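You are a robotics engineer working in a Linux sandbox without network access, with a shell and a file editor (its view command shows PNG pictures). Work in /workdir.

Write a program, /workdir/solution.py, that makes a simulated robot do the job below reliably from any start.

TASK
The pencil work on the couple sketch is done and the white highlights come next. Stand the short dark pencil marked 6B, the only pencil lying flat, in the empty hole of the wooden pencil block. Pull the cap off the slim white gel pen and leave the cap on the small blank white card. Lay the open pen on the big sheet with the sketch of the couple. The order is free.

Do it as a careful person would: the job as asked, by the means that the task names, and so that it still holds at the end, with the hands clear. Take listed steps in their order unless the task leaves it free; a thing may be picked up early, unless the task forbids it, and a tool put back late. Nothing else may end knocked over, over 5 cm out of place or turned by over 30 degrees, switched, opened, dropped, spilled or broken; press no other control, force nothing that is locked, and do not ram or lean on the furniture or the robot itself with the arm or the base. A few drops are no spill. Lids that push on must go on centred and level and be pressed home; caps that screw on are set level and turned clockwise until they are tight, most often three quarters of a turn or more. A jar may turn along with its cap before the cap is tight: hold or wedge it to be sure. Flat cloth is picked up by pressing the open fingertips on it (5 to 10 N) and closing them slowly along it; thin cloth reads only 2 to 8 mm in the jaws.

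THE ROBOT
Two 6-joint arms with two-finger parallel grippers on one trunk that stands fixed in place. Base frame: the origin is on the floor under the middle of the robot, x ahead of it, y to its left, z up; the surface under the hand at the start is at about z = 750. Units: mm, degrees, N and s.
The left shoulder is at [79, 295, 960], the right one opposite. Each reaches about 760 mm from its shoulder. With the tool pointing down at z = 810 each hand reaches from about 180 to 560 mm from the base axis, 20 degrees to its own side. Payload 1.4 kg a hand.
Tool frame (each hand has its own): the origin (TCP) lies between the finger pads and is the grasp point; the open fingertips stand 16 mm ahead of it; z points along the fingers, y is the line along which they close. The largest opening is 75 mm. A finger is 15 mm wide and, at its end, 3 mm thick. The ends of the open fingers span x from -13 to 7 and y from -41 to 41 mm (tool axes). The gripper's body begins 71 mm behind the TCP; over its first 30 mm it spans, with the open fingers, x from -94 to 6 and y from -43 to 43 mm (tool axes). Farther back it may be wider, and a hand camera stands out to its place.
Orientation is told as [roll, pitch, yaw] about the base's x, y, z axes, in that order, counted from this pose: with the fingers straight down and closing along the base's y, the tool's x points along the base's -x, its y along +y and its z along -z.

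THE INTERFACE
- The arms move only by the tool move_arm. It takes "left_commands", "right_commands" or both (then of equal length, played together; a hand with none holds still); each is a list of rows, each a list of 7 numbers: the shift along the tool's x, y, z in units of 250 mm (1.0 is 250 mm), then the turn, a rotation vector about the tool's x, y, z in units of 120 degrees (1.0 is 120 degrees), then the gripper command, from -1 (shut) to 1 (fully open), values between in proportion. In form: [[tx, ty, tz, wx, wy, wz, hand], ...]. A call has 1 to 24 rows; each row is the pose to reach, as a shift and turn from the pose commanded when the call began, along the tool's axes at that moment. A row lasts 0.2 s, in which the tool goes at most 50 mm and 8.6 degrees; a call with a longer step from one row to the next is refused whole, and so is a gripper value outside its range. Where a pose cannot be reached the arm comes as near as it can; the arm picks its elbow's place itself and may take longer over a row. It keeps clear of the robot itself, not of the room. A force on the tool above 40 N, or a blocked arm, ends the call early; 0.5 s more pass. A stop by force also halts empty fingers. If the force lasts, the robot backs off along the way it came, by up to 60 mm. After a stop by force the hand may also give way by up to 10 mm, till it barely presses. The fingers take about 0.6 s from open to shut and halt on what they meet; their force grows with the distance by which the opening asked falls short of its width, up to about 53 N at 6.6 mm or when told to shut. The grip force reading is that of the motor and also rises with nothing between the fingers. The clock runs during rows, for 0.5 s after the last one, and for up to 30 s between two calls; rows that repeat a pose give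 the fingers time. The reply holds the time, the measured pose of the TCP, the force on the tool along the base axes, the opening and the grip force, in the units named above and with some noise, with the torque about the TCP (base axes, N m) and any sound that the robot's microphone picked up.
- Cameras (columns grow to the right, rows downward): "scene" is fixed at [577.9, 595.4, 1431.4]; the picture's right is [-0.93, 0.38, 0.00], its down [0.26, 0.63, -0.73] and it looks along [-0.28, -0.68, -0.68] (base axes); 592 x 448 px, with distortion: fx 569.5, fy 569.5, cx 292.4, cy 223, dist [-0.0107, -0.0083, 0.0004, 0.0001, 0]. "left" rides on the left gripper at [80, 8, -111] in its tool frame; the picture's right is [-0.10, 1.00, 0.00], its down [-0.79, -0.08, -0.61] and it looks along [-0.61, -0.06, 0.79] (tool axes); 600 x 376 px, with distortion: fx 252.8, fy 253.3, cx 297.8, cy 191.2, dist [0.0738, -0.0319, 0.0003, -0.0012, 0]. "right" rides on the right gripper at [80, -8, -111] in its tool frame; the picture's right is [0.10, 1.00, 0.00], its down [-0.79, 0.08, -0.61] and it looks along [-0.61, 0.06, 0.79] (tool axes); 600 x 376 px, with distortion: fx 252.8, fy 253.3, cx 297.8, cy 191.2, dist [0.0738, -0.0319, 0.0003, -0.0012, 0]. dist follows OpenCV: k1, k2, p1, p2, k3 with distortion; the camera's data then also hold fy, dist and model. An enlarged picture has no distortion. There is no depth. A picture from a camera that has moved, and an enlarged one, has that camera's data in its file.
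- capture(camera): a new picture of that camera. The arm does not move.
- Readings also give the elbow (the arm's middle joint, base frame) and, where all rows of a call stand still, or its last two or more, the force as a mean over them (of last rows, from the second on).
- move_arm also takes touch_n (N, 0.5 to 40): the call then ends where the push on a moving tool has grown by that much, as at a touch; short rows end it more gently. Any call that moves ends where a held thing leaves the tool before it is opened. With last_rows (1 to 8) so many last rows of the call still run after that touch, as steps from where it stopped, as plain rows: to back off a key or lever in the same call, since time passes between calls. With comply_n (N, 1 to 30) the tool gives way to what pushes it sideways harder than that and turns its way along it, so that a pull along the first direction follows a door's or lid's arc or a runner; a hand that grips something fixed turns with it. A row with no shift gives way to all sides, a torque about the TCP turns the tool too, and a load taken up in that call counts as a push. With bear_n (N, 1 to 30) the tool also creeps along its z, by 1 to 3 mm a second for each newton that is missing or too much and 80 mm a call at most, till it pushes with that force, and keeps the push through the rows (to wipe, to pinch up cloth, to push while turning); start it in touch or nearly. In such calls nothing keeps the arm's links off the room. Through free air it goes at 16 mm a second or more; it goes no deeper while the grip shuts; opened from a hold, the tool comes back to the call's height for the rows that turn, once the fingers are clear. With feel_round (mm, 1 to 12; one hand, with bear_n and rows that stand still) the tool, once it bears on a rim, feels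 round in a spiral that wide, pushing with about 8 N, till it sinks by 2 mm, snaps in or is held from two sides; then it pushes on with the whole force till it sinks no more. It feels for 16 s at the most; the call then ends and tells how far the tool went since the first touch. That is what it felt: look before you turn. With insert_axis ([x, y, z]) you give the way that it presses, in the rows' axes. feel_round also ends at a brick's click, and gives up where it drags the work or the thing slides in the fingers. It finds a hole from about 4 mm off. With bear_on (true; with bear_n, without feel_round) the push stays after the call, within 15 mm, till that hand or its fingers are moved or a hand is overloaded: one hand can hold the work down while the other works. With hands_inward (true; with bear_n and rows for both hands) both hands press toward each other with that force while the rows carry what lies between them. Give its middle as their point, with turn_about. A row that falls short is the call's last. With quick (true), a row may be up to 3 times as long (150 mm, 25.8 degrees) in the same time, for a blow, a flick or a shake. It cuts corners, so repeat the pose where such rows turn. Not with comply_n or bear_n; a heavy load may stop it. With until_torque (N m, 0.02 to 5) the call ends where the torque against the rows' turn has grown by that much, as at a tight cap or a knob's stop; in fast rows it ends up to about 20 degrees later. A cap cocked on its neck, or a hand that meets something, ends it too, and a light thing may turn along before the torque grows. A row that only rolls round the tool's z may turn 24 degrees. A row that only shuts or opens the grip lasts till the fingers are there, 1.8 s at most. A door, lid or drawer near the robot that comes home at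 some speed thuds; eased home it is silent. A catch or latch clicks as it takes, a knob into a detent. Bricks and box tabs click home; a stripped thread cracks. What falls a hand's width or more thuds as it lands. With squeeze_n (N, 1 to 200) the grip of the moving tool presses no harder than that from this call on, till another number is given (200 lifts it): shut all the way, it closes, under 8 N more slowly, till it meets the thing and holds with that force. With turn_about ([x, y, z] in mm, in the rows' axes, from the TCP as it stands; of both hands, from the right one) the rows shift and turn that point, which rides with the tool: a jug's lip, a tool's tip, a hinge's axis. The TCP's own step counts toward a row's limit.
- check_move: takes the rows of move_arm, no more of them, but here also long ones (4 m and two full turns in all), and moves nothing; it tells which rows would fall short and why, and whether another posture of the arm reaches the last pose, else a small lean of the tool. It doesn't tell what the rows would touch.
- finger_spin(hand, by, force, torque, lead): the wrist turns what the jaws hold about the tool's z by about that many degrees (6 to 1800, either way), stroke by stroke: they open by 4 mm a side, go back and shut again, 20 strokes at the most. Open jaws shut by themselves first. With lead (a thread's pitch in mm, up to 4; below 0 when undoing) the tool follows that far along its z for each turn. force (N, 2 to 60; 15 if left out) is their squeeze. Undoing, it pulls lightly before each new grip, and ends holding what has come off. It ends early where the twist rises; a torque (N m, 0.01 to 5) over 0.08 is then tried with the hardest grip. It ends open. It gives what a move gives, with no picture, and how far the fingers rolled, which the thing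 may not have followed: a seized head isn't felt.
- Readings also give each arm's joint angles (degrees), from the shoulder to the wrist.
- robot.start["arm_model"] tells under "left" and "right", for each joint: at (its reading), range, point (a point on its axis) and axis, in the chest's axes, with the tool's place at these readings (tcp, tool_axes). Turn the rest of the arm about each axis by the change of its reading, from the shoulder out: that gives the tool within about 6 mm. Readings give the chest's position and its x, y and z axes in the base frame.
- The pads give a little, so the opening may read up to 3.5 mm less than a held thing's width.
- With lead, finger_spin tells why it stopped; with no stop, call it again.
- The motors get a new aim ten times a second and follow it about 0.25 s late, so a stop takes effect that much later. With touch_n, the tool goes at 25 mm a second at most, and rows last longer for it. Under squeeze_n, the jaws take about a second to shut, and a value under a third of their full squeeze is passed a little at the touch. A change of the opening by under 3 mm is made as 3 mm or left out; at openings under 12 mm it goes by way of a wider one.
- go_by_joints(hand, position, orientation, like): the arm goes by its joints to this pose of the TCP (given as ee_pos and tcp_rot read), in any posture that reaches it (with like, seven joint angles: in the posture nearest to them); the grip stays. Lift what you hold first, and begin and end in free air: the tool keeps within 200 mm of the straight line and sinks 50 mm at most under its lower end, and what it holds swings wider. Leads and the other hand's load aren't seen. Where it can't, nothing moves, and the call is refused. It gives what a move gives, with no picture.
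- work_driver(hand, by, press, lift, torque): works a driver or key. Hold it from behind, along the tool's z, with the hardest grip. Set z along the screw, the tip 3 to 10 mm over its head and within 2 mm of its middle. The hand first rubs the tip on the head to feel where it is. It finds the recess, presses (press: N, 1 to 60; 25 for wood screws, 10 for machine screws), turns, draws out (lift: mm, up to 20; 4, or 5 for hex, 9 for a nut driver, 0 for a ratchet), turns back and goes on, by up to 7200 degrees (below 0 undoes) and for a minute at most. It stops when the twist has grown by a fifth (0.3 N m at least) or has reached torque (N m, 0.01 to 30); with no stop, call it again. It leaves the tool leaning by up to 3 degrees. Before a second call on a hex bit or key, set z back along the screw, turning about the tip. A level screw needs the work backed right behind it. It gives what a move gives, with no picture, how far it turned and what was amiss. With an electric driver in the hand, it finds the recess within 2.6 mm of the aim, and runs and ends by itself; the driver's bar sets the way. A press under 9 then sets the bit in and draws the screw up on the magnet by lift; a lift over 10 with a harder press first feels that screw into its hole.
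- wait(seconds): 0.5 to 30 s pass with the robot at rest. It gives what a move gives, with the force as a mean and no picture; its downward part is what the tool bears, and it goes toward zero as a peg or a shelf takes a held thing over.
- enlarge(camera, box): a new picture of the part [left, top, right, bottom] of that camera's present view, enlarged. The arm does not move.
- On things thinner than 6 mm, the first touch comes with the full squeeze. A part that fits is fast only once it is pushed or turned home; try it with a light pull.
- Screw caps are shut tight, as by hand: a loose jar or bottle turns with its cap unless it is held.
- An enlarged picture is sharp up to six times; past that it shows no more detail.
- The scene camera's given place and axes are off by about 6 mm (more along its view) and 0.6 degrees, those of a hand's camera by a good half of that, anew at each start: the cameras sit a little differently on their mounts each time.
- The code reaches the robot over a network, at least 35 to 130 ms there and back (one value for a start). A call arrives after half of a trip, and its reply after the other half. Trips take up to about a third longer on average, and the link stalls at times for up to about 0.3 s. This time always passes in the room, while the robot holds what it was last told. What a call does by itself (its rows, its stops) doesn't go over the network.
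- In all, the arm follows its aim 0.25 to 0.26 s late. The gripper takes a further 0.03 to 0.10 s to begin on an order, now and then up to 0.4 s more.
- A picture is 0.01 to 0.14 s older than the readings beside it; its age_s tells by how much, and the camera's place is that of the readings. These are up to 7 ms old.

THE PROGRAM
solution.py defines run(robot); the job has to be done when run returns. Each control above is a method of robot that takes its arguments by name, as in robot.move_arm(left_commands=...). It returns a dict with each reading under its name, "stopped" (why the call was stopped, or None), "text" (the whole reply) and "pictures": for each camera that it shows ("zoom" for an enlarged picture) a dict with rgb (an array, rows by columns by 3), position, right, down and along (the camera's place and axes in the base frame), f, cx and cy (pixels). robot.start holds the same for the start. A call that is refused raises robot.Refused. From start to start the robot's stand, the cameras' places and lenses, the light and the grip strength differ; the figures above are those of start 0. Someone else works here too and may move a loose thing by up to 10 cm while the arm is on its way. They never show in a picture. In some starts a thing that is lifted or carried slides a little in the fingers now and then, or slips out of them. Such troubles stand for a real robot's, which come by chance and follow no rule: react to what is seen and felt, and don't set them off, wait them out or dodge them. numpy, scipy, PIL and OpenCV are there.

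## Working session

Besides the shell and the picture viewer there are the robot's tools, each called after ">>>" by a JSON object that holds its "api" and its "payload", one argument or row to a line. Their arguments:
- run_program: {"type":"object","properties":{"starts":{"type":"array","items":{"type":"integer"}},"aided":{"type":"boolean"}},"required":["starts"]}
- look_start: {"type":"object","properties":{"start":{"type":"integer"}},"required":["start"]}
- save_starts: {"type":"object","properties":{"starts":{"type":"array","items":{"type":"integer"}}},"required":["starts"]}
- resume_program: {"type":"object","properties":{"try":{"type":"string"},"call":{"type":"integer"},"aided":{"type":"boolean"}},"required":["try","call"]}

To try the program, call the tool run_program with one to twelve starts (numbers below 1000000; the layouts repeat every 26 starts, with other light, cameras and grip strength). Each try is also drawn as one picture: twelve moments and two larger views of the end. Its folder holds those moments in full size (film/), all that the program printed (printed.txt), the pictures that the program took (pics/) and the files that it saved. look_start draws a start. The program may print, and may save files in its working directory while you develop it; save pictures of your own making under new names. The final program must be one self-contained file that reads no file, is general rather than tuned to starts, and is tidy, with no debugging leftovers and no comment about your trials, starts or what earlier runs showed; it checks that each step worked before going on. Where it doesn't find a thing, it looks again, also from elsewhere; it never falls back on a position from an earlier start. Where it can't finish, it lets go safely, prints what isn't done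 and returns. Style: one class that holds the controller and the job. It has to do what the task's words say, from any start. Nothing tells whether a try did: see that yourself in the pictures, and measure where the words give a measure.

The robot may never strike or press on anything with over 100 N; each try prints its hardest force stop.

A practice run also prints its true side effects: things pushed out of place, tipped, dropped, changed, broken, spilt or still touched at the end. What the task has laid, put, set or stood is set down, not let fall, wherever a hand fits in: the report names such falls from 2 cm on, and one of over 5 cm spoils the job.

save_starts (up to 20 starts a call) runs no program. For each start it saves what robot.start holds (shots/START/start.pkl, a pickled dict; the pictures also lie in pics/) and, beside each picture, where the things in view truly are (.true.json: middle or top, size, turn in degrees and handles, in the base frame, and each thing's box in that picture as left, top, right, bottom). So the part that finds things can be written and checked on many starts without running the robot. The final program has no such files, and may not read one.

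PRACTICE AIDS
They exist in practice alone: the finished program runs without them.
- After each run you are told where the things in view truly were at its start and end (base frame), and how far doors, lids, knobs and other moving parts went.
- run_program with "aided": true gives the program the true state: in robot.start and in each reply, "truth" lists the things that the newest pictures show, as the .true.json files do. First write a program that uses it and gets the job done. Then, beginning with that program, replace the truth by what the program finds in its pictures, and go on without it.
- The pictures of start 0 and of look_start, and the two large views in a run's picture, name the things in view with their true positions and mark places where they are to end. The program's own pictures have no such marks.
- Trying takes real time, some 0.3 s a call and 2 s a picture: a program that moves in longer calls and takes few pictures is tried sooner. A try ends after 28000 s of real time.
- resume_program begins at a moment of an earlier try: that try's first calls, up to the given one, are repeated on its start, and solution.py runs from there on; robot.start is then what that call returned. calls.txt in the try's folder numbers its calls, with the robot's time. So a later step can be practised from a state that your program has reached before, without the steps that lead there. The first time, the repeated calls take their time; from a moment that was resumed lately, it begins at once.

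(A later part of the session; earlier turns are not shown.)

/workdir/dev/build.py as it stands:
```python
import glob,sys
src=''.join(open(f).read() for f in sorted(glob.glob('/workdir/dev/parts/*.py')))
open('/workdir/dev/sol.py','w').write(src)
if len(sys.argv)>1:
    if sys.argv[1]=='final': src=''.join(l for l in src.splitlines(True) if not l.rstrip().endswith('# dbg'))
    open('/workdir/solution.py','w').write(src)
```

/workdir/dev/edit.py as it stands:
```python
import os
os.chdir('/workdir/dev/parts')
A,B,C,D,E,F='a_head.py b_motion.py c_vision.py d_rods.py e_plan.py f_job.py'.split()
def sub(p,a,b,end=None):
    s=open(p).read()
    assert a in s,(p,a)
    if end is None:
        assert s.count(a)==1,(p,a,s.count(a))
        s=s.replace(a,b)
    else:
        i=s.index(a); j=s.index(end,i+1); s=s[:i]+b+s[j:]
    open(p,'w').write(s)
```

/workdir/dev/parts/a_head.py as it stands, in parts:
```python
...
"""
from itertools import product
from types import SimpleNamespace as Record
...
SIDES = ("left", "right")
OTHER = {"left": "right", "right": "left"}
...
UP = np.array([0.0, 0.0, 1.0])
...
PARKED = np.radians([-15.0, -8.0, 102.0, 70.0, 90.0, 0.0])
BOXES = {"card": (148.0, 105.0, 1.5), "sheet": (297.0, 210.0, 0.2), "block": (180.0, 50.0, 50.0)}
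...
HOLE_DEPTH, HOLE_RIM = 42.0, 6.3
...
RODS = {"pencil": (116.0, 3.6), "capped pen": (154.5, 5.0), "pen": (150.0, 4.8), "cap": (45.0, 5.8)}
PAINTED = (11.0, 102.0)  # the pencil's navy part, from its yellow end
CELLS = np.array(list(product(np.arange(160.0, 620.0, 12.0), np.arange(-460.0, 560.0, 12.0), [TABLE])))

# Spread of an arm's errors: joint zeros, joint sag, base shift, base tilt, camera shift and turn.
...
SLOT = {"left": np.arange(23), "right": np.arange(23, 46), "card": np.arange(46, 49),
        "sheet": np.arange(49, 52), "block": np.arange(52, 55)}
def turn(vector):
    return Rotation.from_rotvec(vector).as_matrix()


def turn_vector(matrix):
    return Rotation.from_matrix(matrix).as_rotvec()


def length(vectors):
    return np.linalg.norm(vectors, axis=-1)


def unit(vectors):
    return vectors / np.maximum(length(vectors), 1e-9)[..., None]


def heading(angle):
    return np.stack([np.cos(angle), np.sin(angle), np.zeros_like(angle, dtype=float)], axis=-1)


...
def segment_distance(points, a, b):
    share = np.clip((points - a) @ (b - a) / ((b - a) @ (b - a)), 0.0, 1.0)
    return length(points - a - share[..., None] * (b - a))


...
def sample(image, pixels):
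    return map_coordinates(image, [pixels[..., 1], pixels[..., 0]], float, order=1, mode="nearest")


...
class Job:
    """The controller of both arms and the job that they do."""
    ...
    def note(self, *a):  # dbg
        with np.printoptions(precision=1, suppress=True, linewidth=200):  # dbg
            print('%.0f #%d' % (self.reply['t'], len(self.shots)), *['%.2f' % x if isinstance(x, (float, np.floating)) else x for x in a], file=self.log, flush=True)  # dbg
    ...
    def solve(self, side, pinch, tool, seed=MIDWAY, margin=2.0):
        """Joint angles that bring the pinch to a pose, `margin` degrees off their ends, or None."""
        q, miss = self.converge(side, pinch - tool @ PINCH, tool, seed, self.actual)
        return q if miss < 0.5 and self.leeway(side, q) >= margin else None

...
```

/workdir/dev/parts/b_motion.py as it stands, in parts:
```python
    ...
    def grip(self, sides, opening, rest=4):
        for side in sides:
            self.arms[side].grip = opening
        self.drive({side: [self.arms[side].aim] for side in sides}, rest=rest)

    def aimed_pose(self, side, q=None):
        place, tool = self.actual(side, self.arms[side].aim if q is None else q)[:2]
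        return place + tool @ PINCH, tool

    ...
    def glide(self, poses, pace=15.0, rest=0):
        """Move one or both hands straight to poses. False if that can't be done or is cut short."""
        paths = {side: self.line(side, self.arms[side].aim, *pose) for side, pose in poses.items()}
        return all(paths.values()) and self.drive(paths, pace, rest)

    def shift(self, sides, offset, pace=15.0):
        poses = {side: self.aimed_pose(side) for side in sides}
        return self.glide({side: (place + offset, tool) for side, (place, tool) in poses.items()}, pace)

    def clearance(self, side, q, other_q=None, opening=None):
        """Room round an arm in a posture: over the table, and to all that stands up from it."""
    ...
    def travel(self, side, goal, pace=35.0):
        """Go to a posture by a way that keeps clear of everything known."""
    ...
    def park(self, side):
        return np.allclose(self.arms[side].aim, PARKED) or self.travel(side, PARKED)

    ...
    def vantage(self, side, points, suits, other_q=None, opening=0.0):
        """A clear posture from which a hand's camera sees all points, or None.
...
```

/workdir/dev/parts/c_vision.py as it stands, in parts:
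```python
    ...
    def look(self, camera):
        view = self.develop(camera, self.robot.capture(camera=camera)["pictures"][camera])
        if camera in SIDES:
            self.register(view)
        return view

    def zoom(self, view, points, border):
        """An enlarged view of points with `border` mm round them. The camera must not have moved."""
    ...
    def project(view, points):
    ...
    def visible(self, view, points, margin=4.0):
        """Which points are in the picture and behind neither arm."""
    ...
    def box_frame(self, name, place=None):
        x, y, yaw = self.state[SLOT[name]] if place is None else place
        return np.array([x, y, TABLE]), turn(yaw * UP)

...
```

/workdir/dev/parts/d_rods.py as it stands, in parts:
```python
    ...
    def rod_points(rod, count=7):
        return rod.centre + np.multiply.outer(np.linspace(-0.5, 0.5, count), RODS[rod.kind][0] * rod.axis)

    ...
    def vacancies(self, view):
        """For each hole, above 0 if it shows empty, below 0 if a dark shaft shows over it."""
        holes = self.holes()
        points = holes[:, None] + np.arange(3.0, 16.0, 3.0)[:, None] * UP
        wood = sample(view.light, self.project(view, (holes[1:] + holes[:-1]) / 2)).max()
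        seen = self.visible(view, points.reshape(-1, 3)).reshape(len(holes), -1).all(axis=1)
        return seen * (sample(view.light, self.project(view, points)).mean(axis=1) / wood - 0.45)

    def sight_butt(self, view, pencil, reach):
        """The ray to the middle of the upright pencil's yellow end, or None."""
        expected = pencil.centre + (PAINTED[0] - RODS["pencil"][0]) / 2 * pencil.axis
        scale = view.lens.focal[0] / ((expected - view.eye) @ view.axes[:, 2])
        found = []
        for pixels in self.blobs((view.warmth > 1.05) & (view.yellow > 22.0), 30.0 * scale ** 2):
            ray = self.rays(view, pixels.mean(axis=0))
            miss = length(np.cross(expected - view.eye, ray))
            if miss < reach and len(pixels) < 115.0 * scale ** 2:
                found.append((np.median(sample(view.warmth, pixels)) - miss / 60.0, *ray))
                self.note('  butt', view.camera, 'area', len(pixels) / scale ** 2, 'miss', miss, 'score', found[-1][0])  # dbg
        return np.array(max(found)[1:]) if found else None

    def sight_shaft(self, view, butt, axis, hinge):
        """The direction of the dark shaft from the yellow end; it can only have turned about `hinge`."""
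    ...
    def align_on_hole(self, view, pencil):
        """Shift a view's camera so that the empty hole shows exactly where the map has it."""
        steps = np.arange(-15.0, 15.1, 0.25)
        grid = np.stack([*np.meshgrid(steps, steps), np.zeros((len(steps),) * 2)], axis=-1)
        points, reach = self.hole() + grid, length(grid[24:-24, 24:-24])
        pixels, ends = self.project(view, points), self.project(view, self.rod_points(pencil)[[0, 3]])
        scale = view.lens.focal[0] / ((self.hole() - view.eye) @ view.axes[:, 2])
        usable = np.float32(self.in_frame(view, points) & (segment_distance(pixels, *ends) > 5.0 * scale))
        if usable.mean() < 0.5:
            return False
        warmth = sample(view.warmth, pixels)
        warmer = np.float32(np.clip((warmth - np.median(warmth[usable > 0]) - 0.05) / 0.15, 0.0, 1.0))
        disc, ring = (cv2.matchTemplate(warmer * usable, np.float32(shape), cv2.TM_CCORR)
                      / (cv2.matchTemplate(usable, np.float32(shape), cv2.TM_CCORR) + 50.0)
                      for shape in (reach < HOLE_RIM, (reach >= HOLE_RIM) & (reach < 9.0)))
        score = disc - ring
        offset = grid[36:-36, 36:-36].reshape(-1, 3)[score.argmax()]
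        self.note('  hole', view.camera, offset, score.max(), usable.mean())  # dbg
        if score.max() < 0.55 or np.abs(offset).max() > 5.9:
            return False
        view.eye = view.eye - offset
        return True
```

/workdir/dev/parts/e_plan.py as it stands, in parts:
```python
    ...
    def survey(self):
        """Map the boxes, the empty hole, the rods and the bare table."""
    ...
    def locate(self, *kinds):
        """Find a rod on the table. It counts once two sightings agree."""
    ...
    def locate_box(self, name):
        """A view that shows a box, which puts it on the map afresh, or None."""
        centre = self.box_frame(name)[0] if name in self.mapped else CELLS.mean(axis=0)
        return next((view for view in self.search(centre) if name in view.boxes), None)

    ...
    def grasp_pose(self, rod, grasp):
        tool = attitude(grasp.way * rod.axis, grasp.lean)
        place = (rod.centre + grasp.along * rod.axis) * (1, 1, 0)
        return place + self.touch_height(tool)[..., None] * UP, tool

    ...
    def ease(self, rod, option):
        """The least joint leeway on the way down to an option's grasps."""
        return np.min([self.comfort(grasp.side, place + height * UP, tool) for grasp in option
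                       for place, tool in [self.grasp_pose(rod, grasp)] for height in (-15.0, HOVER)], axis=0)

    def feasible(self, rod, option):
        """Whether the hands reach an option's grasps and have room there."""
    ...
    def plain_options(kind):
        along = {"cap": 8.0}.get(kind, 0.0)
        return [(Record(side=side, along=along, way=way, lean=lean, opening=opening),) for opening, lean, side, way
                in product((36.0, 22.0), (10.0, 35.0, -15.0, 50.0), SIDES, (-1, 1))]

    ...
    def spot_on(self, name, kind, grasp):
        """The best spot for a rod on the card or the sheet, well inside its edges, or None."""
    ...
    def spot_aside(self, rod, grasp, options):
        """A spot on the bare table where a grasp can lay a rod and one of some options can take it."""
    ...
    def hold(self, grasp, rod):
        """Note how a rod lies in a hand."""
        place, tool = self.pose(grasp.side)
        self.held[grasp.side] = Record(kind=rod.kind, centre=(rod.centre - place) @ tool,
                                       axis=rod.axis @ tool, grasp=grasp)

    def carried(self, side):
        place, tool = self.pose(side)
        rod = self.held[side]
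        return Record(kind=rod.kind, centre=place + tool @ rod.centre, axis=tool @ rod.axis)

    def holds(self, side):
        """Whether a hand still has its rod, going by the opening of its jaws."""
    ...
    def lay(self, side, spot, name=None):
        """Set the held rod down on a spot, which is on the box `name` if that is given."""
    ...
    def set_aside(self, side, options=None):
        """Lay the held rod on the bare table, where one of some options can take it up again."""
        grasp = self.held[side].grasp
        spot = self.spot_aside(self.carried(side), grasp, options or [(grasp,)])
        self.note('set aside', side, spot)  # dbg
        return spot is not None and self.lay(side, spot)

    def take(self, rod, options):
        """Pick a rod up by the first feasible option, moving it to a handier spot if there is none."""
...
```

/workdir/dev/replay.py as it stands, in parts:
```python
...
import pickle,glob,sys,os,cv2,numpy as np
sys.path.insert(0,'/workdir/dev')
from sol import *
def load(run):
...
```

```bash
cd /workdir/dev; cat > parts/f_job.py <<'E'
    # ---------------------------------------------------------------- standing the pencil

    @staticmethod
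    def upright_pose(held, butt, facing):
        """The pose of a hand that holds the pencil point up, with its yellow end at `butt`."""
        ahead = unit(UP - held.axis * held.axis[2])
        tool = (np.array([facing, np.cross(UP, facing), UP]).T
                @ np.array([ahead, np.cross(held.axis, ahead), held.axis]))
        return butt - tool @ (held.centre - RODS["pencil"][0] / 2 * held.axis), tool

    def way_in(self, side, held):
        """The best direction in which a hand can bring the pencil between its neighbours, or None."""
        ways = []
        for normal, skew in product((-90.0, 90.0), (0.0, -12.0, 12.0, -24.0, 24.0)):
            facing = heading(self.state[SLOT["block"]][2] + np.radians(normal + skew))
            butts = self.hole() + np.array([22.0 * UP - 65.0 * facing, 10.0 * UP, -(HOLE_DEPTH + 12.0) * UP])
            places, tool = self.upright_pose(held, butts, facing)
            comfort = self.comfort(side, places, tool).min()
            if comfort > 4.0:
                before, over = (self.solve(side, place, tool) for place in places[:2])
                if self.clearance(side, before, PARKED, 7.0)[1] > 10.0:
                    ways.append(Record(facing=facing, before=before, over=over,
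                                       score=min(comfort, 18.0) - 0.3 * abs(skew)))
        return max(ways, key=lambda way: way.score, default=None)

    def standing_options(self, rod):
        """The grasps with which a lying pencil can go on into the hole, the best first."""
        scored = []
        for opening, lean, side in product((36.0, 22.0), (-25.0, -21.0), SIDES):
            grasp = Record(side=side, along=5.0, way=1, lean=lean, opening=opening)
            place, tool = self.grasp_pose(rod, grasp)
            way = self.way_in(side, Record(centre=(rod.centre - place) @ tool, axis=rod.axis @ tool))
            if way:
                scored.append((way.score + opening - lean, (grasp,)))
        return [option for _, option in sorted(scored, key=lambda item: -item[0])]

    def bring_to_hole(self, side, way):
        """Post the other hand's camera and bring the upright pencil over the hole."""
        hole, watcher, broadside = self.hole(), OTHER[side], self.box_frame("block")[1][:, 1]

        def suits(eyes):
            level, rise = unit(eyes * (1, 1, 0)), unit(eyes)[:, 2]
            return np.min([5.0 * (np.abs(level @ broadside) - 0.45), 3.0 * (0.85 - rise), 5.0 * (rise - 0.3),
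                           3.0 * (np.abs(np.cross(level, way.facing)[:, 2]) - 0.55),
                           (450.0 - length(eyes)) / 150.0], axis=0)

        self.arms[watcher].grip = 0.0
        q = self.vantage(watcher, hole + np.outer([0.0, 25.0, 50.0], UP), suits, way.over)
        if q is None or not (self.travel(side, way.before, 25.0) and self.travel(watcher, q) and self.holds(side)):
            return False
        views = self.close_views(side, self.hole()[None])
        pencil = self.carried(side)
        if length(self.hole() - hole) > 20.0 or not any([self.align_on_hole(view, pencil) for view in views]):
            return False
        ray = self.sight_butt(views[0], pencil, 30.0)
        if ray is None:
            return False
        normal = np.cross(ray, np.cross(pencil.axis, ray))
        slide = (views[0].eye - pencil.centre + BUTT * pencil.axis) @ normal / (pencil.axis @ normal)
        self.note('slide', slide)  # dbg
        self.held[side].centre += slide * self.held[side].axis
        pose = self.upright_pose(self.held[side], self.hole() + 16.0 * UP, way.facing)
        return self.glide({side: (pose[0] - 45.0 * way.facing, pose[1])}) and self.glide({side: pose}, 10.0)

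    def close_views(self, side, watched):
        """Enlarged views of the pencil and the hole from its own hand, and of `watched` from the other."""
        own = np.vstack([self.rod_points(self.carried(side))[:3], self.hole()])
        views = [self.look(camera) for camera in (side, OTHER[side])]
        return [self.zoom(view, points, 18.0) for view, points in zip(views, (own, watched))]

    def gauge(self, side):
        """Measure the upright pencil against the hole with both hands' cameras."""
        views = self.close_views(side, np.vstack([self.rod_points(self.carried(side))[:4], self.hole()]))
        pencil = self.carried(side)
        rays = [self.sight_butt(view, pencil, 25.0) for view in views]
        if any(ray is None for ray in rays):
            return False

        def crossing():
            across = [np.eye(3) - np.outer(ray, ray) for ray in rays]
            skins = [view.eye + 0.8 * RODS["pencil"][1] * unit(ray * (1, 1, 0)) for view, ray in zip(views, rays)]
            return np.linalg.solve(sum(across), sum(a @ skin for a, skin in zip(across, skins)))

        old = pencil.centre  # dbg
        pencil.centre = crossing() + BUTT * pencil.axis
        if not any([self.align_on_hole(view, pencil) for view in views]):
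            return False
        pencil.axis = self.sight_shaft(views[1], crossing(), pencil.axis, self.pose(side)[1][:, 1])
        pencil.centre = crossing() + BUTT * pencil.axis
        self.hold(self.held[side].grasp, pencil)
        self.note('gauge', pencil.centre - old, 'butt', self.butt_offset(side), 'axis', pencil.axis * 57.3, 'gap', (views[0].eye - views[1].eye) @ unit(np.cross(*rays)))  # dbg
        self.truth('drawing pencil')  # dbg
        return True

    def butt_offset(self, side):
        return self.rod_points(self.carried(side))[0] - self.hole()

    def steer(self, side, height):
        """Bring the pencil upright, with its end `height` mm over the hole."""
        offset, (place, tool) = self.butt_offset(side), self.aimed_pose(side)
        tilt = np.cross(self.carried(side).axis, UP)
        swing = turn(tilt * (length(tilt) > 0.025))
        lever = self.pose(side)[0] - self.hole() - offset
        return self.glide({side: (place + height * UP - offset + swing @ lever - lever, swing @ tool)}, 8.0)

    def sink(self, side):
        """Lower the pencil into the hole in small corrected steps. True once it is well down."""
        start = self.aimed_pose(side)[0][2] - self.pose(side)[0][2]
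        stalls = 0
        for _ in range(24):
            offset = self.butt_offset(side)
            pressed = start - (self.aimed_pose(side)[0][2] - self.pose(side)[0][2])
            self.note('  sink', offset, 'pressed', pressed, self.reply[side + '_ft_force'], self.carried(side).axis * 57.3)  # dbg
            stalls += pressed > 6.0
            if stalls > (0 if offset[2] < 8.0 - HOLE_DEPTH else 4) or offset[2] < -HOLE_DEPTH - 4.0:
                break
            if offset[2] < -6.0:
                step = -(9.0 if pressed < 6.0 else 2.0) * UP
            else:
                ready = length(offset[:2]) < 1.0 + 0.3 * abs(offset[2]) and pressed < 6.0
                step = -0.8 * offset * (1, 1, 0) - 3.5 * ready * UP
            if not self.shift([side], step, 5.0) or not self.holds(side):
                return False
        return self.butt_offset(side)[2] < 18.0 - HOLE_DEPTH

    def insert(self, side):
        for _ in range(5):
            for height in (8.0, 4.0):
                if not (self.holds(side) and self.gauge(side) and self.steer(side, height)):
                    return False
            if self.sink(side):
                return True
            if self.holds(side):
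                self.shift([side], (24.0 - self.butt_offset(side)[2]) * UP, 8.0)
        return False

    def stand_pencil(self):
        if "block" not in self.mapped and not self.locate_box("block"):
            return False
        rod = self.locate("pencil")
        option = rod and self.take(rod, self.standing_options(rod))
        if not option:
            return False
        side = option[0].side
        for _ in range(4):
            way = self.holds(side) and self.way_in(side, self.held[side])
            if not way:
                break
            if self.bring_to_hole(side, way):
                if self.insert(side):
                    self.grip([side], 20.0)
                    self.held[side] = None
                self.shift([side], 8.0 * UP - 40.0 * way.facing, 8.0)
                self.shift([side], 25.0 * UP - 35.0 * way.facing)
                if not self.holds(side):
                    views = [self.look(camera) for camera in SIDES]
                    self.note('stands?', [self.vacancies(view) for view in views])  # dbg
                    return sum(self.vacancies(view) for view in views)[self.emptiness.argmax()] < 0.0
            if self.holds(side):
                self.locate_box("block")
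        return False

    # ---------------------------------------------------------------- the pen and its cap

    def uncap(self):
        rod = self.locate("capped pen", "pen")
        if rod and rod.kind == "pen" and "cap" in self.rods:
            self.rods.pop("capped pen", None)
            return True
        option = self.take(rod, [
            (Record(side=side, along=-42.0, way=1, lean=lean, opening=opening),
             Record(side=OTHER[side], along=64.0, way=-1, lean=lean, opening=opening))
            for opening, lean, side in product((36.0, 24.0), (32.0, 42.0), SIDES)])
        if not option:
            return False
        barrel, cap = option
        whole = dict(self.held)
        axis = unit(self.pose(cap.side)[0] - self.pose(barrel.side)[0])
        start = length(self.pose(cap.side)[0] - self.pose(barrel.side)[0])
        for _ in range(12):
            aims = {grasp.side: (place - 7.0 * grasp.way * axis, tool)
                    for grasp in option for place, tool in [self.aimed_pose(grasp.side)]}
            moved = self.glide(aims, 3.5)
            gap = length(self.pose(cap.side)[0] - self.pose(barrel.side)[0]) - start
            self.note('pull', gap, *[(self.pose(s)[0] - self.aimed_pose(s)[0], np.degrees(turn_vector(self.pose(s)[1] @ self.aimed_pose(s)[1].T)), self.reply[s + '_ft_force'], self.opening(s)) for s in SIDES])  # dbg
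            if not moved or gap > 55.0 or min(self.opening(side) for side in SIDES) < 2.0:
                break
        self.truth('gel pen', 'pen cap')  # dbg
        for grasp, kind in zip(option, ("pen", "cap")):
            held = whole[grasp.side]
            centre = held.centre - grasp.way * (RODS[held.kind][0] - RODS[kind][0]) / 2 * held.axis
            self.held[grasp.side] = Record(kind=kind, centre=centre, axis=held.axis, grasp=grasp)
        if all([self.holds(side) for side in SIDES]) and gap > 55.0:
            self.rods.pop("capped pen", None)
            self.shift([barrel.side], -15.0 * axis)
            self.deliver("cap", "card", once=True)
            return True
        return False

    def deliver(self, kind, name, once=False):
        """Bring the pen or the cap onto its paper, handing it over by way of the table if need be."""
        if name not in self.mapped and not self.locate_box(name):
            return False
        for _ in range(1 if once else 5):
            side = next((side for side in SIDES if self.holds(side) and self.held[side].kind == kind), None)
            spot = side and self.spot_on(name, kind, self.held[side].grasp)
            if spot:
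                if self.lay(side, spot, name):
                    return once or self.lies_on(kind, name)
                self.locate_box(name)
                continue
            options = [option for option in self.plain_options(kind) if self.spot_on(name, kind, option[0])]
            if not (self.set_aside(side, options) if side else self.take(self.locate(kind), options)):
                return False
        return False

    def lies_on(self, kind, name):
        view = self.locate_box(name)
        if view:
            self.zoom(view, self.rod_points(self.rods[kind]), 50.0)
        return True

    def truth(self, *names):  # dbg
        if 'truth' not in self.robot.start: return  # dbg
        for t in self.robot.capture(camera='scene').get('truth', []):  # dbg
            if t['name'] in names and (t['name'] != 'drawing pencil' or t['size'][0] < 130):  # dbg
                self.note('TRUTH', t['name'], t.get('centre'), t.get('yaw'), t.get('tilt'))  # dbg
  # dbg
    def run(self):
        self.survey()
        steps = {"pencil": self.stand_pencil, "capped pen": self.uncap,
                 "pen": lambda: self.deliver("pen", "sheet"), "cap": lambda: self.deliver("cap", "card")}
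        for name, step in steps.items():
            for _ in range(2):
                ok = step()
                self.note('STEP', name, ok)  # dbg
                if ok:
                    self.done.add(name)
                    break
                if any(self.held.values()):
                    return
        for side in SIDES:
            self.park(side)


def run(robot):
    job = Job(robot)
    try:  # dbg
        job.run()  # dbg
    finally:  # dbg
        pickle.dump((job.shots, {k: v for k, v in robot.start.items()}), open('shots.pkl', 'wb'))  # dbg
E
python3 - <<'E'
import sys; sys.path.insert(0,'/workdir/dev')
from edit import *
sub(A,"from itertools import product","from itertools import chain, product")
sub(A,"from its yellow end\n","from its yellow end\nBUTT = 52.5  # from the middle of the pencil's yellow end to its own middle\n")
sub(D,"pencil.centre + (PAINTED[0] - RODS[\"pencil\"][0]) / 2 * pencil.axis","pencil.centre - BUTT * pencil.axis")
sub(D,"np.arange(-15.0, 15.1, 0.25)","np.arange(-18.0, 18.1, 0.25)")
sub(D,"grid[24:-24, 24:-24]","grid[36:-36, 36:-36]")
sub(D,"> 5.9:","> 8.9:")
sub(D,"usable.mean() < 0.5","usable.mean() < 0.45")
E
python3 build.py dev
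cat > /tmp/t.py <<'E'
import sys,time; sys.path.insert(0,'/workdir/dev')
from replay import *
np.set_printoptions(precision=1,suppress=True)
job,get=load('006_start4')
for n in range(3,10):
    v=get(n); job.emptiness+=job.vacancies(v)
    even = cv2.morphologyEx(v.light, cv2.MORPH_GRADIENT, np.ones((7, 7))) < 25.0
    job.bare|=(sample(even & (v.light < 165.0), job.project(v, CELLS)) > 0.9)&job.visible(v,CELLS,10)
print(job.emptiness)
for r in job.bare.reshape(39,-1)[::-1,::-1]: print(''.join('.' if b else '#' for b in r))
for rod in job.rods.values(): job.bare |= segment_distance(CELLS, *job.rod_points(rod, 2)) < 22.0
base=job.state.copy(); rods=dict(job.rods)
for off in ([0,0],[50,50],[50,-50]):
    job.state=base.copy()
    for n in BOXES: job.state[SLOT[n][:2]]+=off
    job.rods={k:Record(kind=k,centre=r.centre+[*off,0],axis=r.axis) for k,r in rods.items()}
    if off[0]: job.bare[:]=CELLS[:,0]>200
    t=time.time(); rod=job.rods['pencil']; opts=job.standing_options(rod); print(off,[(o[0].side,o[0].lean,round(float(job.ease(rod,o)))) for o in opts],time.time()-t)
    for o in job.plain_options('pencil'):
        if job.feasible(rod,o):
            t=time.time(); print(o,job.spot_aside(rod,o[0],opts),time.time()-t); break
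    t=time.time(); print(job.spot_on('sheet','pen',Record(side='left',along=-40.,way=1,lean=32.,opening=36.)),time.time()-t)
    t=time.time(); print([(o[0].side,o[0].lean,o[0].way) for o in job.plain_options('cap') if job.spot_on('card','cap',o[0])],time.time()-t)
E
python3 /tmp/t.py
```

```text
[-0.3 -0.5 -0.6  1.2 -1.4 -1.9]
...........................##..#####################..........#.##........####......#
...........................##..####################...........####....#...####......#
...........................##..####################...........###.....#...####......#
...........................##..###################...................##...####......#
...........................##..###################...................###...###......#
...........................##..###################...................###...###......#
...........................##..###################...................##....###......#
...........................##..###################..............#...###....###......#
...........................#...###################.............##...###....###......#
...........................#...###################............###...###....###.....##
...............................###################.............###..###....###.....##
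...............................###################.............###..###....###.....##
...............................###################.............###..##......###....##
...............................###################........#....##..........####.....#
................................##################......##.................####......
................................##################.....###..#...............##.......
................................##################......#...#........................
................................###.....................#............................
........................................................#.#.#........................
........................................................#.#..........................
...........##############..............................##............................
...........##############..............................##...#........................
...........##############..............................##.#.#........................
...........##############..............................##.#.#........................
...........##############....................#.........##...#........................
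...........##############....................#.........##.#.#........................
...........##############..............................##.###........................
...........##############.##############................#.###........................
...........##############..............................##..##........................
............#..........................................######........................
.............................................#..........#.######.....................
.............................................#.......................................
.............................................#.......................................
.............................................##......................................
.....................................................................................
.....................................................................................
.....................................................................................
.....................................................................................
.....................................................................................
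[0, 0] [('left', -25.0, 15), ('left', -21.0, 19), ('right', -25.0, 15), ('left', -25.0, 15), ('right', -21.0, 19), ('left', -21.0, 19), ('right', -25.0, 15), ('right', -21.0, 19)] 0.6493914127349854
(namespace(side='left', along=0.0, way=-1, lean=-15.0, opening=36.0),) namespace(kind='pencil', centre=array([316. ,   8. , 753.6]), axis=array([0.7, 0.7, 0. ])) 0.892561674118042
namespace(kind='pen', centre=array([563.3,  66.1, 754.8]), axis=array([ 0.9, -0.5,  0. ])) 0.07325506210327148
[('left', 10.0, -1), ('left', 10.0, 1), ('left', 35.0, -1), ('left', 35.0, 1), ('left', -15.0, -1), ('left', -15.0, 1), ('left', 50.0, -1), ('left', 50.0, 1), ('right', 50.0, -1), ('right', 50.0, 1), ('left', 10.0, -1), ('left', 10.0, 1), ('left', 35.0, -1), ('left', 35.0, 1), ('left', -15.0, -1), ('left', -15.0, 1), ('left', 50.0, -1), ('left', 50.0, 1), ('right', 50.0, -1), ('right', 50.0, 1)] 2.4480862617492676
[50, 50] [('left', -25.0, 10), ('right', -25.0, 0), ('left', -21.0, 15), ('right', -21.0, 0), ('left', -25.0, 10), ('right', -25.0, 0), ('left', -21.0, 15), ('right', -21.0, 0)] 0.6670441627502441
(namespace(side='left', along=0.0, way=1, lean=10.0, opening=36.0),) namespace(kind='pencil', centre=array([328. ,  44. , 753.6]), axis=array([1. , 0.3, 0. ])) 0.8769943714141846
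namespace(kind='pen', centre=array([613.3, 116.1, 754.8]), axis=array([ 1. , -0.3,  0. ])) 0.07353830337524414
[('left', 10.0, -1), ('left', 10.0, 1), ('left', 35.0, -1), ('left', 35.0, 1), ('left', -15.0, -1), ('left', -15.0, 1), ('left', 50.0, -1), ('left', 50.0, 1), ('left', 10.0, -1), ('left', 10.0, 1), ('left', 35.0, -1), ('left', 35.0, 1), ('left', -15.0, -1), ('left', -15.0, 1), ('left', 50.0, -1), ('left', 50.0, 1)] 2.4165077209472656
[50, -50] [('left', -25.0, 0), ('left', -21.0, 0), ('right', -25.0, 10), ('left', -25.0, 0), ('right', -21.0, 15), ('left', -21.0, 0), ('right', -25.0, 10), ('right', -21.0, 15)] 0.6961410045623779
(namespace(side='left', along=0.0, way=1, lean=10.0, opening=36.0),) namespace(kind='pencil', centre=array([340. , -52. , 753.6]), axis=array([ 1. , -0.3,  0. ])) 0.9115414619445801
namespace(kind='pen', centre=array([613.3,  16.1, 754.8]), axis=array([ 0.9, -0.5,  0. ])) 0.07333755493164062
[('left', 10.0, -1), ('left', 10.0, 1), ('left', 35.0, -1), ('left', 35.0, 1), ('right', 35.0, -1), ('left', -15.0, -1), ('left', -15.0, 1), ('left', 50.0, -1), ('left', 50.0, 1), ('right', 50.0, -1), ('right', 50.0, 1), ('left', 10.0, -1), ('left', 10.0, 1), ('left', 35.0, -1), ('left', 35.0, 1), ('right', 35.0, -1), ('left', -15.0, -1), ('left', -15.0, 1), ('left', 50.0, -1), ('left', 50.0, 1), ('right', 50.0, -1), ('right', 50.0, 1)] 2.3989686965942383
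```

>>> {"api": "run_program", "payload": {
  "starts": [4],
  "aided": true
}}

```text
start 4: the program ran to its end; ended at 142 s after 147 calls; force stops 1, the hardest at 40 N; side effects: gel pen is still touched; gel pen/cap is still touched; picture: runs/007_start4/film.png
truly, at the start (base frame, mm): drawing pencil middle [280.0, 0.0, 753.0], turned 0.0 degrees; hole 4 of the pencil block top [374.0, -150.0, 758.0], turned 0.0 degrees; gel pen middle [300.0, 150.0, 755.0], turned -90.0 degrees; sketch sheet middle [575.0, 58.0, 750.0], its own corners [[426.0, 163.0, 750.0], [427.0, -47.0, 750.0], [724.0, -47.0, 750.0], [723.0, 163.0, 750.0]], 100% lying open; drawing pencil middle [290.0, -150.0, 845.0], turned 11.0 degrees; drawing pencil middle [346.0, -150.0, 839.0], turned -12.0 degrees; drawing pencil middle [318.0, -150.0, 836.0], turned -7.0 degrees; drawing pencil middle [402.0, -150.0, 845.0], turned -1.0 degrees; drawing pencil middle [430.0, -150.0, 836.0], turned -1.0 degrees; pencil block middle [360.0, -150.0, 775.0], turned 0.0 degrees; pen cap middle [300.0, 93.0, 757.0], turned -90.0 degrees; small mount board middle [340.0, 330.0, 751.0], turned -90.0 degrees; block eraser middle [500.0, -225.0, 756.0], turned 10.0 degrees; blending brush middle [595.0, 215.0, 754.0], turned -179.0 degrees; blending stump middle [611.0, 204.0, 755.0], turned 180.0 degrees; battery eraser middle [534.0, -294.0, 759.0], turned -6.0 degrees
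truly, at the end (base frame, mm): drawing pencil middle [374.0, -149.0, 816.0], turned 91.0 degrees; hole 4 of the pencil block top [373.0, -148.0, 758.0], turned 1.0 degrees; gel pen middle [385.0, 240.0, 777.0], turned 137.0 degrees; sketch sheet middle [575.0, 58.0, 750.0], its own corners [[426.0, 163.0, 750.0], [427.0, -47.0, 750.0], [724.0, -47.0, 750.0], [723.0, 163.0, 750.0]], 100% lying open; pen cap middle [425.0, 100.0, 771.0], turned -118.0 degrees; small mount board middle [340.0, 330.0, 751.0], turned -90.0 degrees; blending stump middle [611.0, 204.0, 755.0], turned 180.0 degrees; blending brush middle [595.0, 215.0, 754.0], turned -179.0 degrees; drawing pencil middle [429.0, -147.0, 836.0], turned 15.0 degrees; drawing pencil middle [401.0, -147.0, 845.0], turned 3.0 degrees; pencil block middle [359.0, -148.0, 775.0], turned 1.0 degrees; paper slip middle [622.0, -55.0, 750.0], its own corners [[650.0, -49.0, 750.0], [593.0, -50.0, 750.0], [593.0, -60.0, 750.0], [650.0, -60.0, 750.0]], 100% lying open; drawing pencil middle [345.0, -148.0, 839.0], turned 9.0 degrees; drawing pencil middle [317.0, -148.0, 836.0], turned 9.0 degrees; drawing pencil middle [289.0, -149.0, 845.0], turned 7.0 degrees; yellow artificial flower bunch middle [644.0, -80.0, 782.0], turned -90.0 degrees
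truly, parts that move: eraser button slides from 0 (shut) to 2 (open) mm: -0 at the start, -0 to -0 on the way, -0 at the end; eraser nib turns from 0 (shut) to 360 (open) degrees: -0 at the start, -0 to -0 on the way, -0 at the end
```

```bash
cd /workdir; grep -v -e ' reg ' -e travel -e '  white' runs/007_start4/log.txt | cut -c1-250 | sed 's/array//g'
```

```text
19 #10 map {'sheet': ([562.2,  66.7,   0.9]), 'block': ([ 350.5, -142.9,    0.8]), 'card': ([324.1, 334.7, -89.2])} {'capped pen': ([294.8, 151.4, 755.5]), 'pencil': ([279.9,   2.1, 753.6])} [-0.5 -0.6 -0.8  1.4 -1.7 -1.8] 0.
22 #10 vantage left [-46.3  33.9 192.4] 1.46
24 #11 located pencil [268.6   5.  753.6] 1.20
24 #11 take pencil (namespace(side='left', along=5.0, way=1, lean=-25.0, opening=36.0),)
27 #12   refit left pencil slide 1.41 off 0.38 slant -0.00 88 91 [[ 0.4  1.4]
 [ 0.8 -3.8]]
30 #13   refit left pencil slide -0.45 off 0.45 slant 0.00 89 91 [[ 0.6 -0.4]
 [ 1.  -5. ]]
31 #13   down left -5.00 [ 0.5 -0.1  9. ] [-0.1 -0.7 -0.3] [0.4, -0.6, 2.3]
32 #13   down left 0.00 [ 0.6 -0.2  4.1] [-0.  -0.6 -0.3] [-4.2, 2.9, 2.8]
33 #13   down left 4.00 [ 0.6 -0.3  0.5] [-0.1 -0.7 -0.3] [-1.0, -0.2, 1.7]
34 #13   down left 8.00 [ 0.4  0.1 -4.2] [-0.  -0.6 -0.2] [2.0, -1.0, 1.7]
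34 #13   down left 12.00 [ 0.9  0.1 -5.5] [-0.1 -0.6 -0.2] [-2.4, 1.1, 3.7]
35 #13   down left 16.00 [ 0.6 -0.2 -5.7] [-0.2 -0.4  0. ] [1.2, -1.3, 3.6]
37 #13 gripped [(6.2, 57.2, ([5.7, 0.2, 1. ]))]
37 #13 touch left -5.65 sigma 2.87
38 #13 vantage right [-209.6 -165.4  143.1] 0.73
45 #17   hole left [0.5 0.  0. ] 0.63 0.95
45 #17   hole right [0.5 0.  0. ] 0.84 1.00
45 #17   butt left area 77.18 miss 2.67 score 1.75
45 #17 slide -2.78
48 #21   butt left area 78.70 miss 1.29 score 1.96
48 #21   butt right area 34.22 miss 22.44 score 0.81
48 #21   butt right area 59.93 miss 1.09 score 2.08
48 #21   hole right [0.8 0.  0. ] 0.85 0.95
48 #21   shaft right 0.00 1.67 1.67
48 #21 gauge [1.3 0.6 0.5] butt [ 2.2  2.3 19.5] axis [-0.4  0.3 57.3] gap -0.28
48 #21 TRUTH drawing pencil [376.0, -148.0, 877.0] -174.00 90
50 #25   butt left area 82.04 miss 1.48 score 1.84
50 #25   butt right area 35.84 miss 14.66 score 0.94
50 #25   butt right area 60.82 miss 1.56 score 2.05
50 #25   hole left [-0.2  0.2  0. ] 0.65 0.83
50 #25   hole right [0.5 0.2 0. ] 0.84 0.87
50 #25   shaft right 3.00 1.63 1.13
50 #25 gauge [ 0.  -0.4  0.3] butt [ 0.8  1.3 11.5] axis [-0.3 -2.7 57.2] gap -0.09
50 #25 TRUTH drawing pencil [375.0, -151.0, 869.0] -98.00 88
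52 #25   sink [ 0.3 -1.6  3.6] pressed 0.00 [1.2, -0.6, 2.6] [-0.3 -0.1 57.3]
52 #25   sink [ 0.5 -1.9  0.8] pressed 0.65 [0.6, 0.2, 2.6] [-0.4  0.1 57.3]
53 #25   sink [ 0.4 -1.5  0.9] pressed 0.76 [0.0, -1.0, 3.0] [-0.4  0.1 57.3]
54 #25   sink [ 0.2 -0.7  0.9] pressed 0.73 [1.3, -1.5, 1.3] [-0.4  0.3 57.3]
55 #25   sink [ 0.2 -1.1  0.6] pressed 3.88 [1.6, -1.0, 3.0] [-0.6  0.6 57.3]
55 #25   sink [ 1.  -1.7  0.3] pressed 7.07 [0.0, 0.1, 4.2] [-0.9  1.  57.3]
56 #25   sink [ 1.3 -1.6  0.6] pressed 7.36 [0.4, -1.6, 1.9] [-1.2  1.4 57.3]
57 #25   sink [ 1.2 -1.8  0.7] pressed 7.38 [1.4, -1.2, 2.6] [-1.4  1.6 57.3]
58 #25   sink [ 1.  -1.8  0.8] pressed 7.45 [2.8, -3.0, 1.8] [-1.6  1.9 57.2]
58 #25   sink [ 1.1 -1.5  0.7] pressed 7.37 [3.1, -2.7, 1.1] [-1.7  2.  57.2]
60 #29   butt left area 78.38 miss 1.34 score 1.85
60 #29   butt right area 66.31 miss 3.29 score 2.06
60 #29   hole left [0.8 0.2 0. ] 0.83 0.80
60 #29   hole right [0.  0.5 0. ] 0.86 0.88
60 #29   shaft right 0.00 1.66 1.66
60 #29 gauge [-0.2 -2.5 -1. ] butt [-6.3  6.4  3.4] axis [ 0.5 -0.5 57.3] gap 0.22
60 #29 TRUTH drawing pencil [367.0, -141.0, 861.0] 28.00 90
61 #33   butt left area 81.11 miss 0.42 score 1.94
61 #33   butt right area 35.70 miss 15.58 score 0.91
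61 #33   butt right area 65.53 miss 0.87 score 2.08
61 #33   hole left [0.8 0.8 0. ] 0.63 0.81
61 #33   hole right [-0.2  0.5  0. ] 0.83 0.87
61 #33   shaft right 0.00 1.67 1.67
61 #33 gauge [-0.4 -0.2  0.7] butt [-0.9  1.  12.2] axis [ 0.3 -0.3 57.3] gap 0.03
61 #33 TRUTH drawing pencil [372.0, -146.0, 870.0] 61.00 90
63 #33   sink [-0.4  0.2  8.7] pressed 0.00 [-3.1, 1.7, 1.7] [ 0.2 -0.2 57.3]
64 #33   sink [-1.  -0.3  5.9] pressed 0.69 [-2.9, 2.7, 3.2] [ 0.3 -0.3 57.3]
65 #33   sink [ 0.5 -0.3  2.2] pressed 0.43 [-2.1, 1.1, 2.0] [ 0.2 -0.3 57.3]
66 #33   sink [ 1.5 -2.1  1.3] pressed 2.98 [0.7, 0.8, 1.3] [-0.1  0.  57.3]
66 #33   sink [ 1.6 -1.2  1. ] pressed 2.70 [1.6, -1.0, 2.5] [-0.1  0.  57.3]
67 #33   sink [ 1.7 -1.2  0.9] pressed 2.61 [1.9, -3.1, 1.0] [-0.3  0.1 57.3]
68 #33   sink [ 1.4 -1.6  0.8] pressed 2.45 [2.5, -2.2, 0.7] [-0.5  0.4 57.3]
68 #33   sink [ 1.5 -1.5  1.2] pressed 2.79 [3.2, -3.4, -0.1] [-0.8  0.7 57.3]
69 #33   sink [-1.1  1.5 -1.1] pressed 0.57 [2.0, -3.4, -1.4] [-0.5  0.4 57.3]
70 #33   sink [-1.7  1.7 -1.8] pressed -0.14 [-1.9, 1.0, 0.7] [-0.4  0.3 57.3]
71 #33   sink [-1.5  1.8 -1.8] pressed -0.14 [-2.3, 2.0, 0.3] [-0.4  0.3 57.3]
72 #33   sink [-2.   1.2 -1.8] pressed -0.07 [-4.8, 4.4, 2.1] [-0.1  0.2 57.3]
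72 #33   sink [ 0.4 -0.3 -0.5] pressed 1.25 [-4.6, 3.0, 0.3] [-0.2  0.2 57.3]
73 #33   sink [ 0.   0.3 -2.9] pressed 2.33 [-1.1, 1.7, 1.4] [-0.1  0.1 57.3]
74 #33   sink [-1.4  1.1 -9.2] pressed -0.39 [-1.0, 1.5, 2.2] [ 0.3 -0.3 57.3]
75 #33   sink [  0.1  -0.3 -15.8] pressed 1.90 [-1.3, -0.4, 2.2] [ 0.1 -0.1 57.3]
76 #33   sink [  1.   -0.9 -22.9] pressed 3.79 [0.3, -0.4, 2.4] [-0.   0.1 57.3]
77 #33   sink [  0.2  -1.7 -31.4] pressed 4.35 [-0.8, 1.0, 3.7] [ 0.1  0.1 57.3]
78 #33   sink [  0.4  -0.8 -41.2] pressed 3.55 [1.1, -0.3, 1.7] [ 0.1  0.1 57.3]
79 #33   sink [  1.3  -3.8 -41.7] pressed 11.91 [0.1, 0.9, 4.5] [-0.3  1.  57.3]
84 #35 stands? [([-0.4, -0.4, -0.4, -0.4, -0.4, -0.4]), ([ 0. , -0. , -0.4, -0.4, -0.4, -0.4])]
84 #35 STEP pencil True
86 #35 vantage left [ 41.6  25.8 225.2] 1.63
90 #36 vantage left [ 16.   -4.5 335.6] 1.89
92 #37 located capped pen [288.1 151.8 755.5] -88.91
92 #37 take capped pen (namespace(side='left', along=-42.0, way=1, lean=32.0, opening=36.0), namespace(side='right', along=64.0, way=-1, lean=32.0, opening=36.0))
109 #38   refit left capped pen slide 3.04 off 0.99 slant 0.00 166 154 [[3.  3. ]
 [8.6 1.9]]
109 #39   refit right capped pen slide -8.62 off -1.65 slant 0.01 160 154 [[ 9.3  0.3]
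 [ 4.1 -8.6]]
112 #40   refit left capped pen slide 2.55 off -0.61 slant -0.00 173 155 [[ 4.5  2.5]
 [13.2  2.3]]
112 #41   refit right capped pen slide -1.07 off -0.39 slant 0.00 163 155 [[13.2 10.2]
 [ 5.6 -1.1]]
114 #41   down left -5.00 [0.6 0.3 7.5] [ 0.  -0.5 -0. ] [-0.6, 1.8, 3.6]
114 #41   down right -5.00 [ 0.5  1.  11.8] [ 0.6 -0.3 -0. ] [-1.5, -2.7, 2.3]
115 #41   down left 0.00 [-0.7 -0.6  2.5] [ 0.1 -0.5 -0.1] [0.5, 0.5, 2.6]
115 #41   down right 0.00 [-0.4  0.6  7.3] [ 0.6 -0.3  0.1] [1.3, 0.0, 2.2]
116 #41   down left 4.00 [-0.1 -0.2 -0.8] [ 0.  -0.4  0.1] [-2.0, 0.4, 5.9]
116 #41   down right 4.00 [-0.7  0.2  2.5] [ 0.6 -0.3  0.1] [1.0, 0.6, 2.3]
116 #41   down left 8.00 [-0.4 -0.6 -1.3] [ 0.  -0.3  0.1] [-1.6, 2.8, 9.4]
116 #41   down right 8.00 [-0.3  0.8 -0. ] [ 0.6 -0.3  0.1] [0.6, -0.7, 3.9]
117 #41   down left 12.00 [-0.3 -0.5 -1.9] [-0.1 -0.2  0.4] [-4.1, 3.3, 16.0]
117 #41   down right 12.00 [-0.3  0.8 -0.3] [ 0.6 -0.3  0.1] [-0.1, -1.2, 6.8]
119 #41 gripped [(8.1, 56.3, ([-35.1,   0. ,  22.1])), (12.4, 56.6, ([-52.4,  -0.3,  35.5]))]
119 #41 touch left -1.71 sigma 1.77
119 #41 touch right -0.61 sigma 2.26
122 #41 pull 2.89 (([-2.3, -5. , -1.3]), ([-1.1,  0.1, -0.3]), [-0.8, -3.3, -0.4], 7.8) (([1.3, 9.2, 0.2]), ([ 1.2, -0.2,  0.2]), [2.7, 4.8, -2.2], 12.4)
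123 #41 pull 4.24 (([ -1.5, -10. ,   0.6]), ([-2.5,  0.1, -0.6]), [-1.8, -4.9, -1.8], 7.8) (([ 1.5, 16.9,  4.5]), ([ 2.8, -0.7,  0.3]), [2.1, 6.8, -1.3], 12.4)
124 #41 pull 5.16 (([  0.2, -15.8,   2.5]), ([-3.6, -0.2, -0.9]), [-0.3, -5.6, -0.9], 7.8) (([ 2.7, 24.2,  8.1]), ([ 4.3, -1. ,  0.7]), [1.2, 8.2, -2.6], 12.4)
125 #41 pull 6.68 (([  1.7, -20.7,   5.4]), ([-5.1, -0.5, -1.3]), [-0.7, -8.7, -1.1], 7.8) (([ 4.1, 32. , 13.3]), ([ 5.9, -1.5,  1. ]), [2.9, 12.7, -4.4], 12.4)
126 #41 pull 7.69 (([  3. , -25.8,   7.6]), ([-6.5, -0.8, -1.4]), [-0.9, -9.1, 0.0], 7.8) (([ 4.9, 40. , 16.8]), ([ 7.5, -2. ,  1.5]), [-0.7, 9.3, -2.6], 12.4)
128 #41 pull 9.04 (([  5.1, -31. ,  10.7]), ([-8.2, -1.2, -1.5]), [0.8, -10.5, -0.5], 7.8) (([ 6.3, 47.6, 22.1]), ([ 9.1, -2.5,  2.2]), [1.4, 14.1, -1.7], 12.4)
129 #41 pull 10.10 (([  5.8, -36.6,  13. ]), ([-9.5, -1.4, -1.7]), [0.7, -11.5, 0.9], 7.8) (([ 6.5, 55. , 25. ]), ([10.5, -3.1,  3. ]), [2.0, 14.8, -3.1], 12.4)
130 #41 pull 11.07 (([  6.4, -43.1,  16.9]), ([-11.3,  -1.6,  -1.9]), [-1.0, -14.6, 2.3], 7.8) (([ 7.2, 61.6, 29.7]), ([12. , -3.8,  3.7]), [0.2, 15.9, -4.9], 12.4)
131 #41 pull 122.98 (([ 2.6, -3.5,  2.2]), ([-0.6, -0.7,  0.1]), [0.9, -2.1, 1.8], 7.8) (([ 1. ,  2.6, -2.4]), ([ 0.6,  0.5, -0. ]), [-1.5, 0.0, -1.4], 12.4)
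131 #41 TRUTH gel pen [303.0, 208.0, 780.0] 19.00 92
131 #41 TRUTH pen cap [297.0, 30.0, 778.0] -88.00 69
135 #41 CUT None ['right hand out of reach, approached as far as the arm can: row 10 (row 10: the arm would meet the other arm; short by 24.0 mm and 3.0 degrees)']
135 #41 STEP capped pen True
138 #41 CUT stopped in row 11 (left hand): the force on the tool passed its limit at 40 N (the readings are from after the stop) (hand on the other arm); the commanded pose is now the measured one ['stops so far: 1, the hardest at 40 N', 'stopped in 
138 #41 anchor refused
139 #41 CUT None ['left hand out of reach, approached as far as the arm can: row 1 (row 1: the arm would meet the other arm; short by 15.0 mm and 3.0 degrees)', 'stops so far: 1, the hardest at 40 N']
139 #41 anchor refused
140 #41 CUT None ['left hand out of reach, approached as far as the arm can: row 1 (row 1: the arm would meet the other arm; short by 25.0 mm and 4.0 degrees)', 'stops so far: 1, the hardest at 40 N']
140 #41 anchor refused
141 #41 CUT None ['left hand out of reach, approached as far as the arm can: row 1 (row 1: the arm would meet the other arm; short by 24.0 mm and 4.0 degrees)', 'stops so far: 1, the hardest at 40 N']
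141 #41 anchor refused
142 #41 CUT None ['left hand out of reach, approached as far as the arm can: row 1 (row 1: the arm would meet the other arm; short by 26.0 mm and 4.0 degrees)', 'stops so far: 1, the hardest at 40 N']
142 #41 STEP pen False
```

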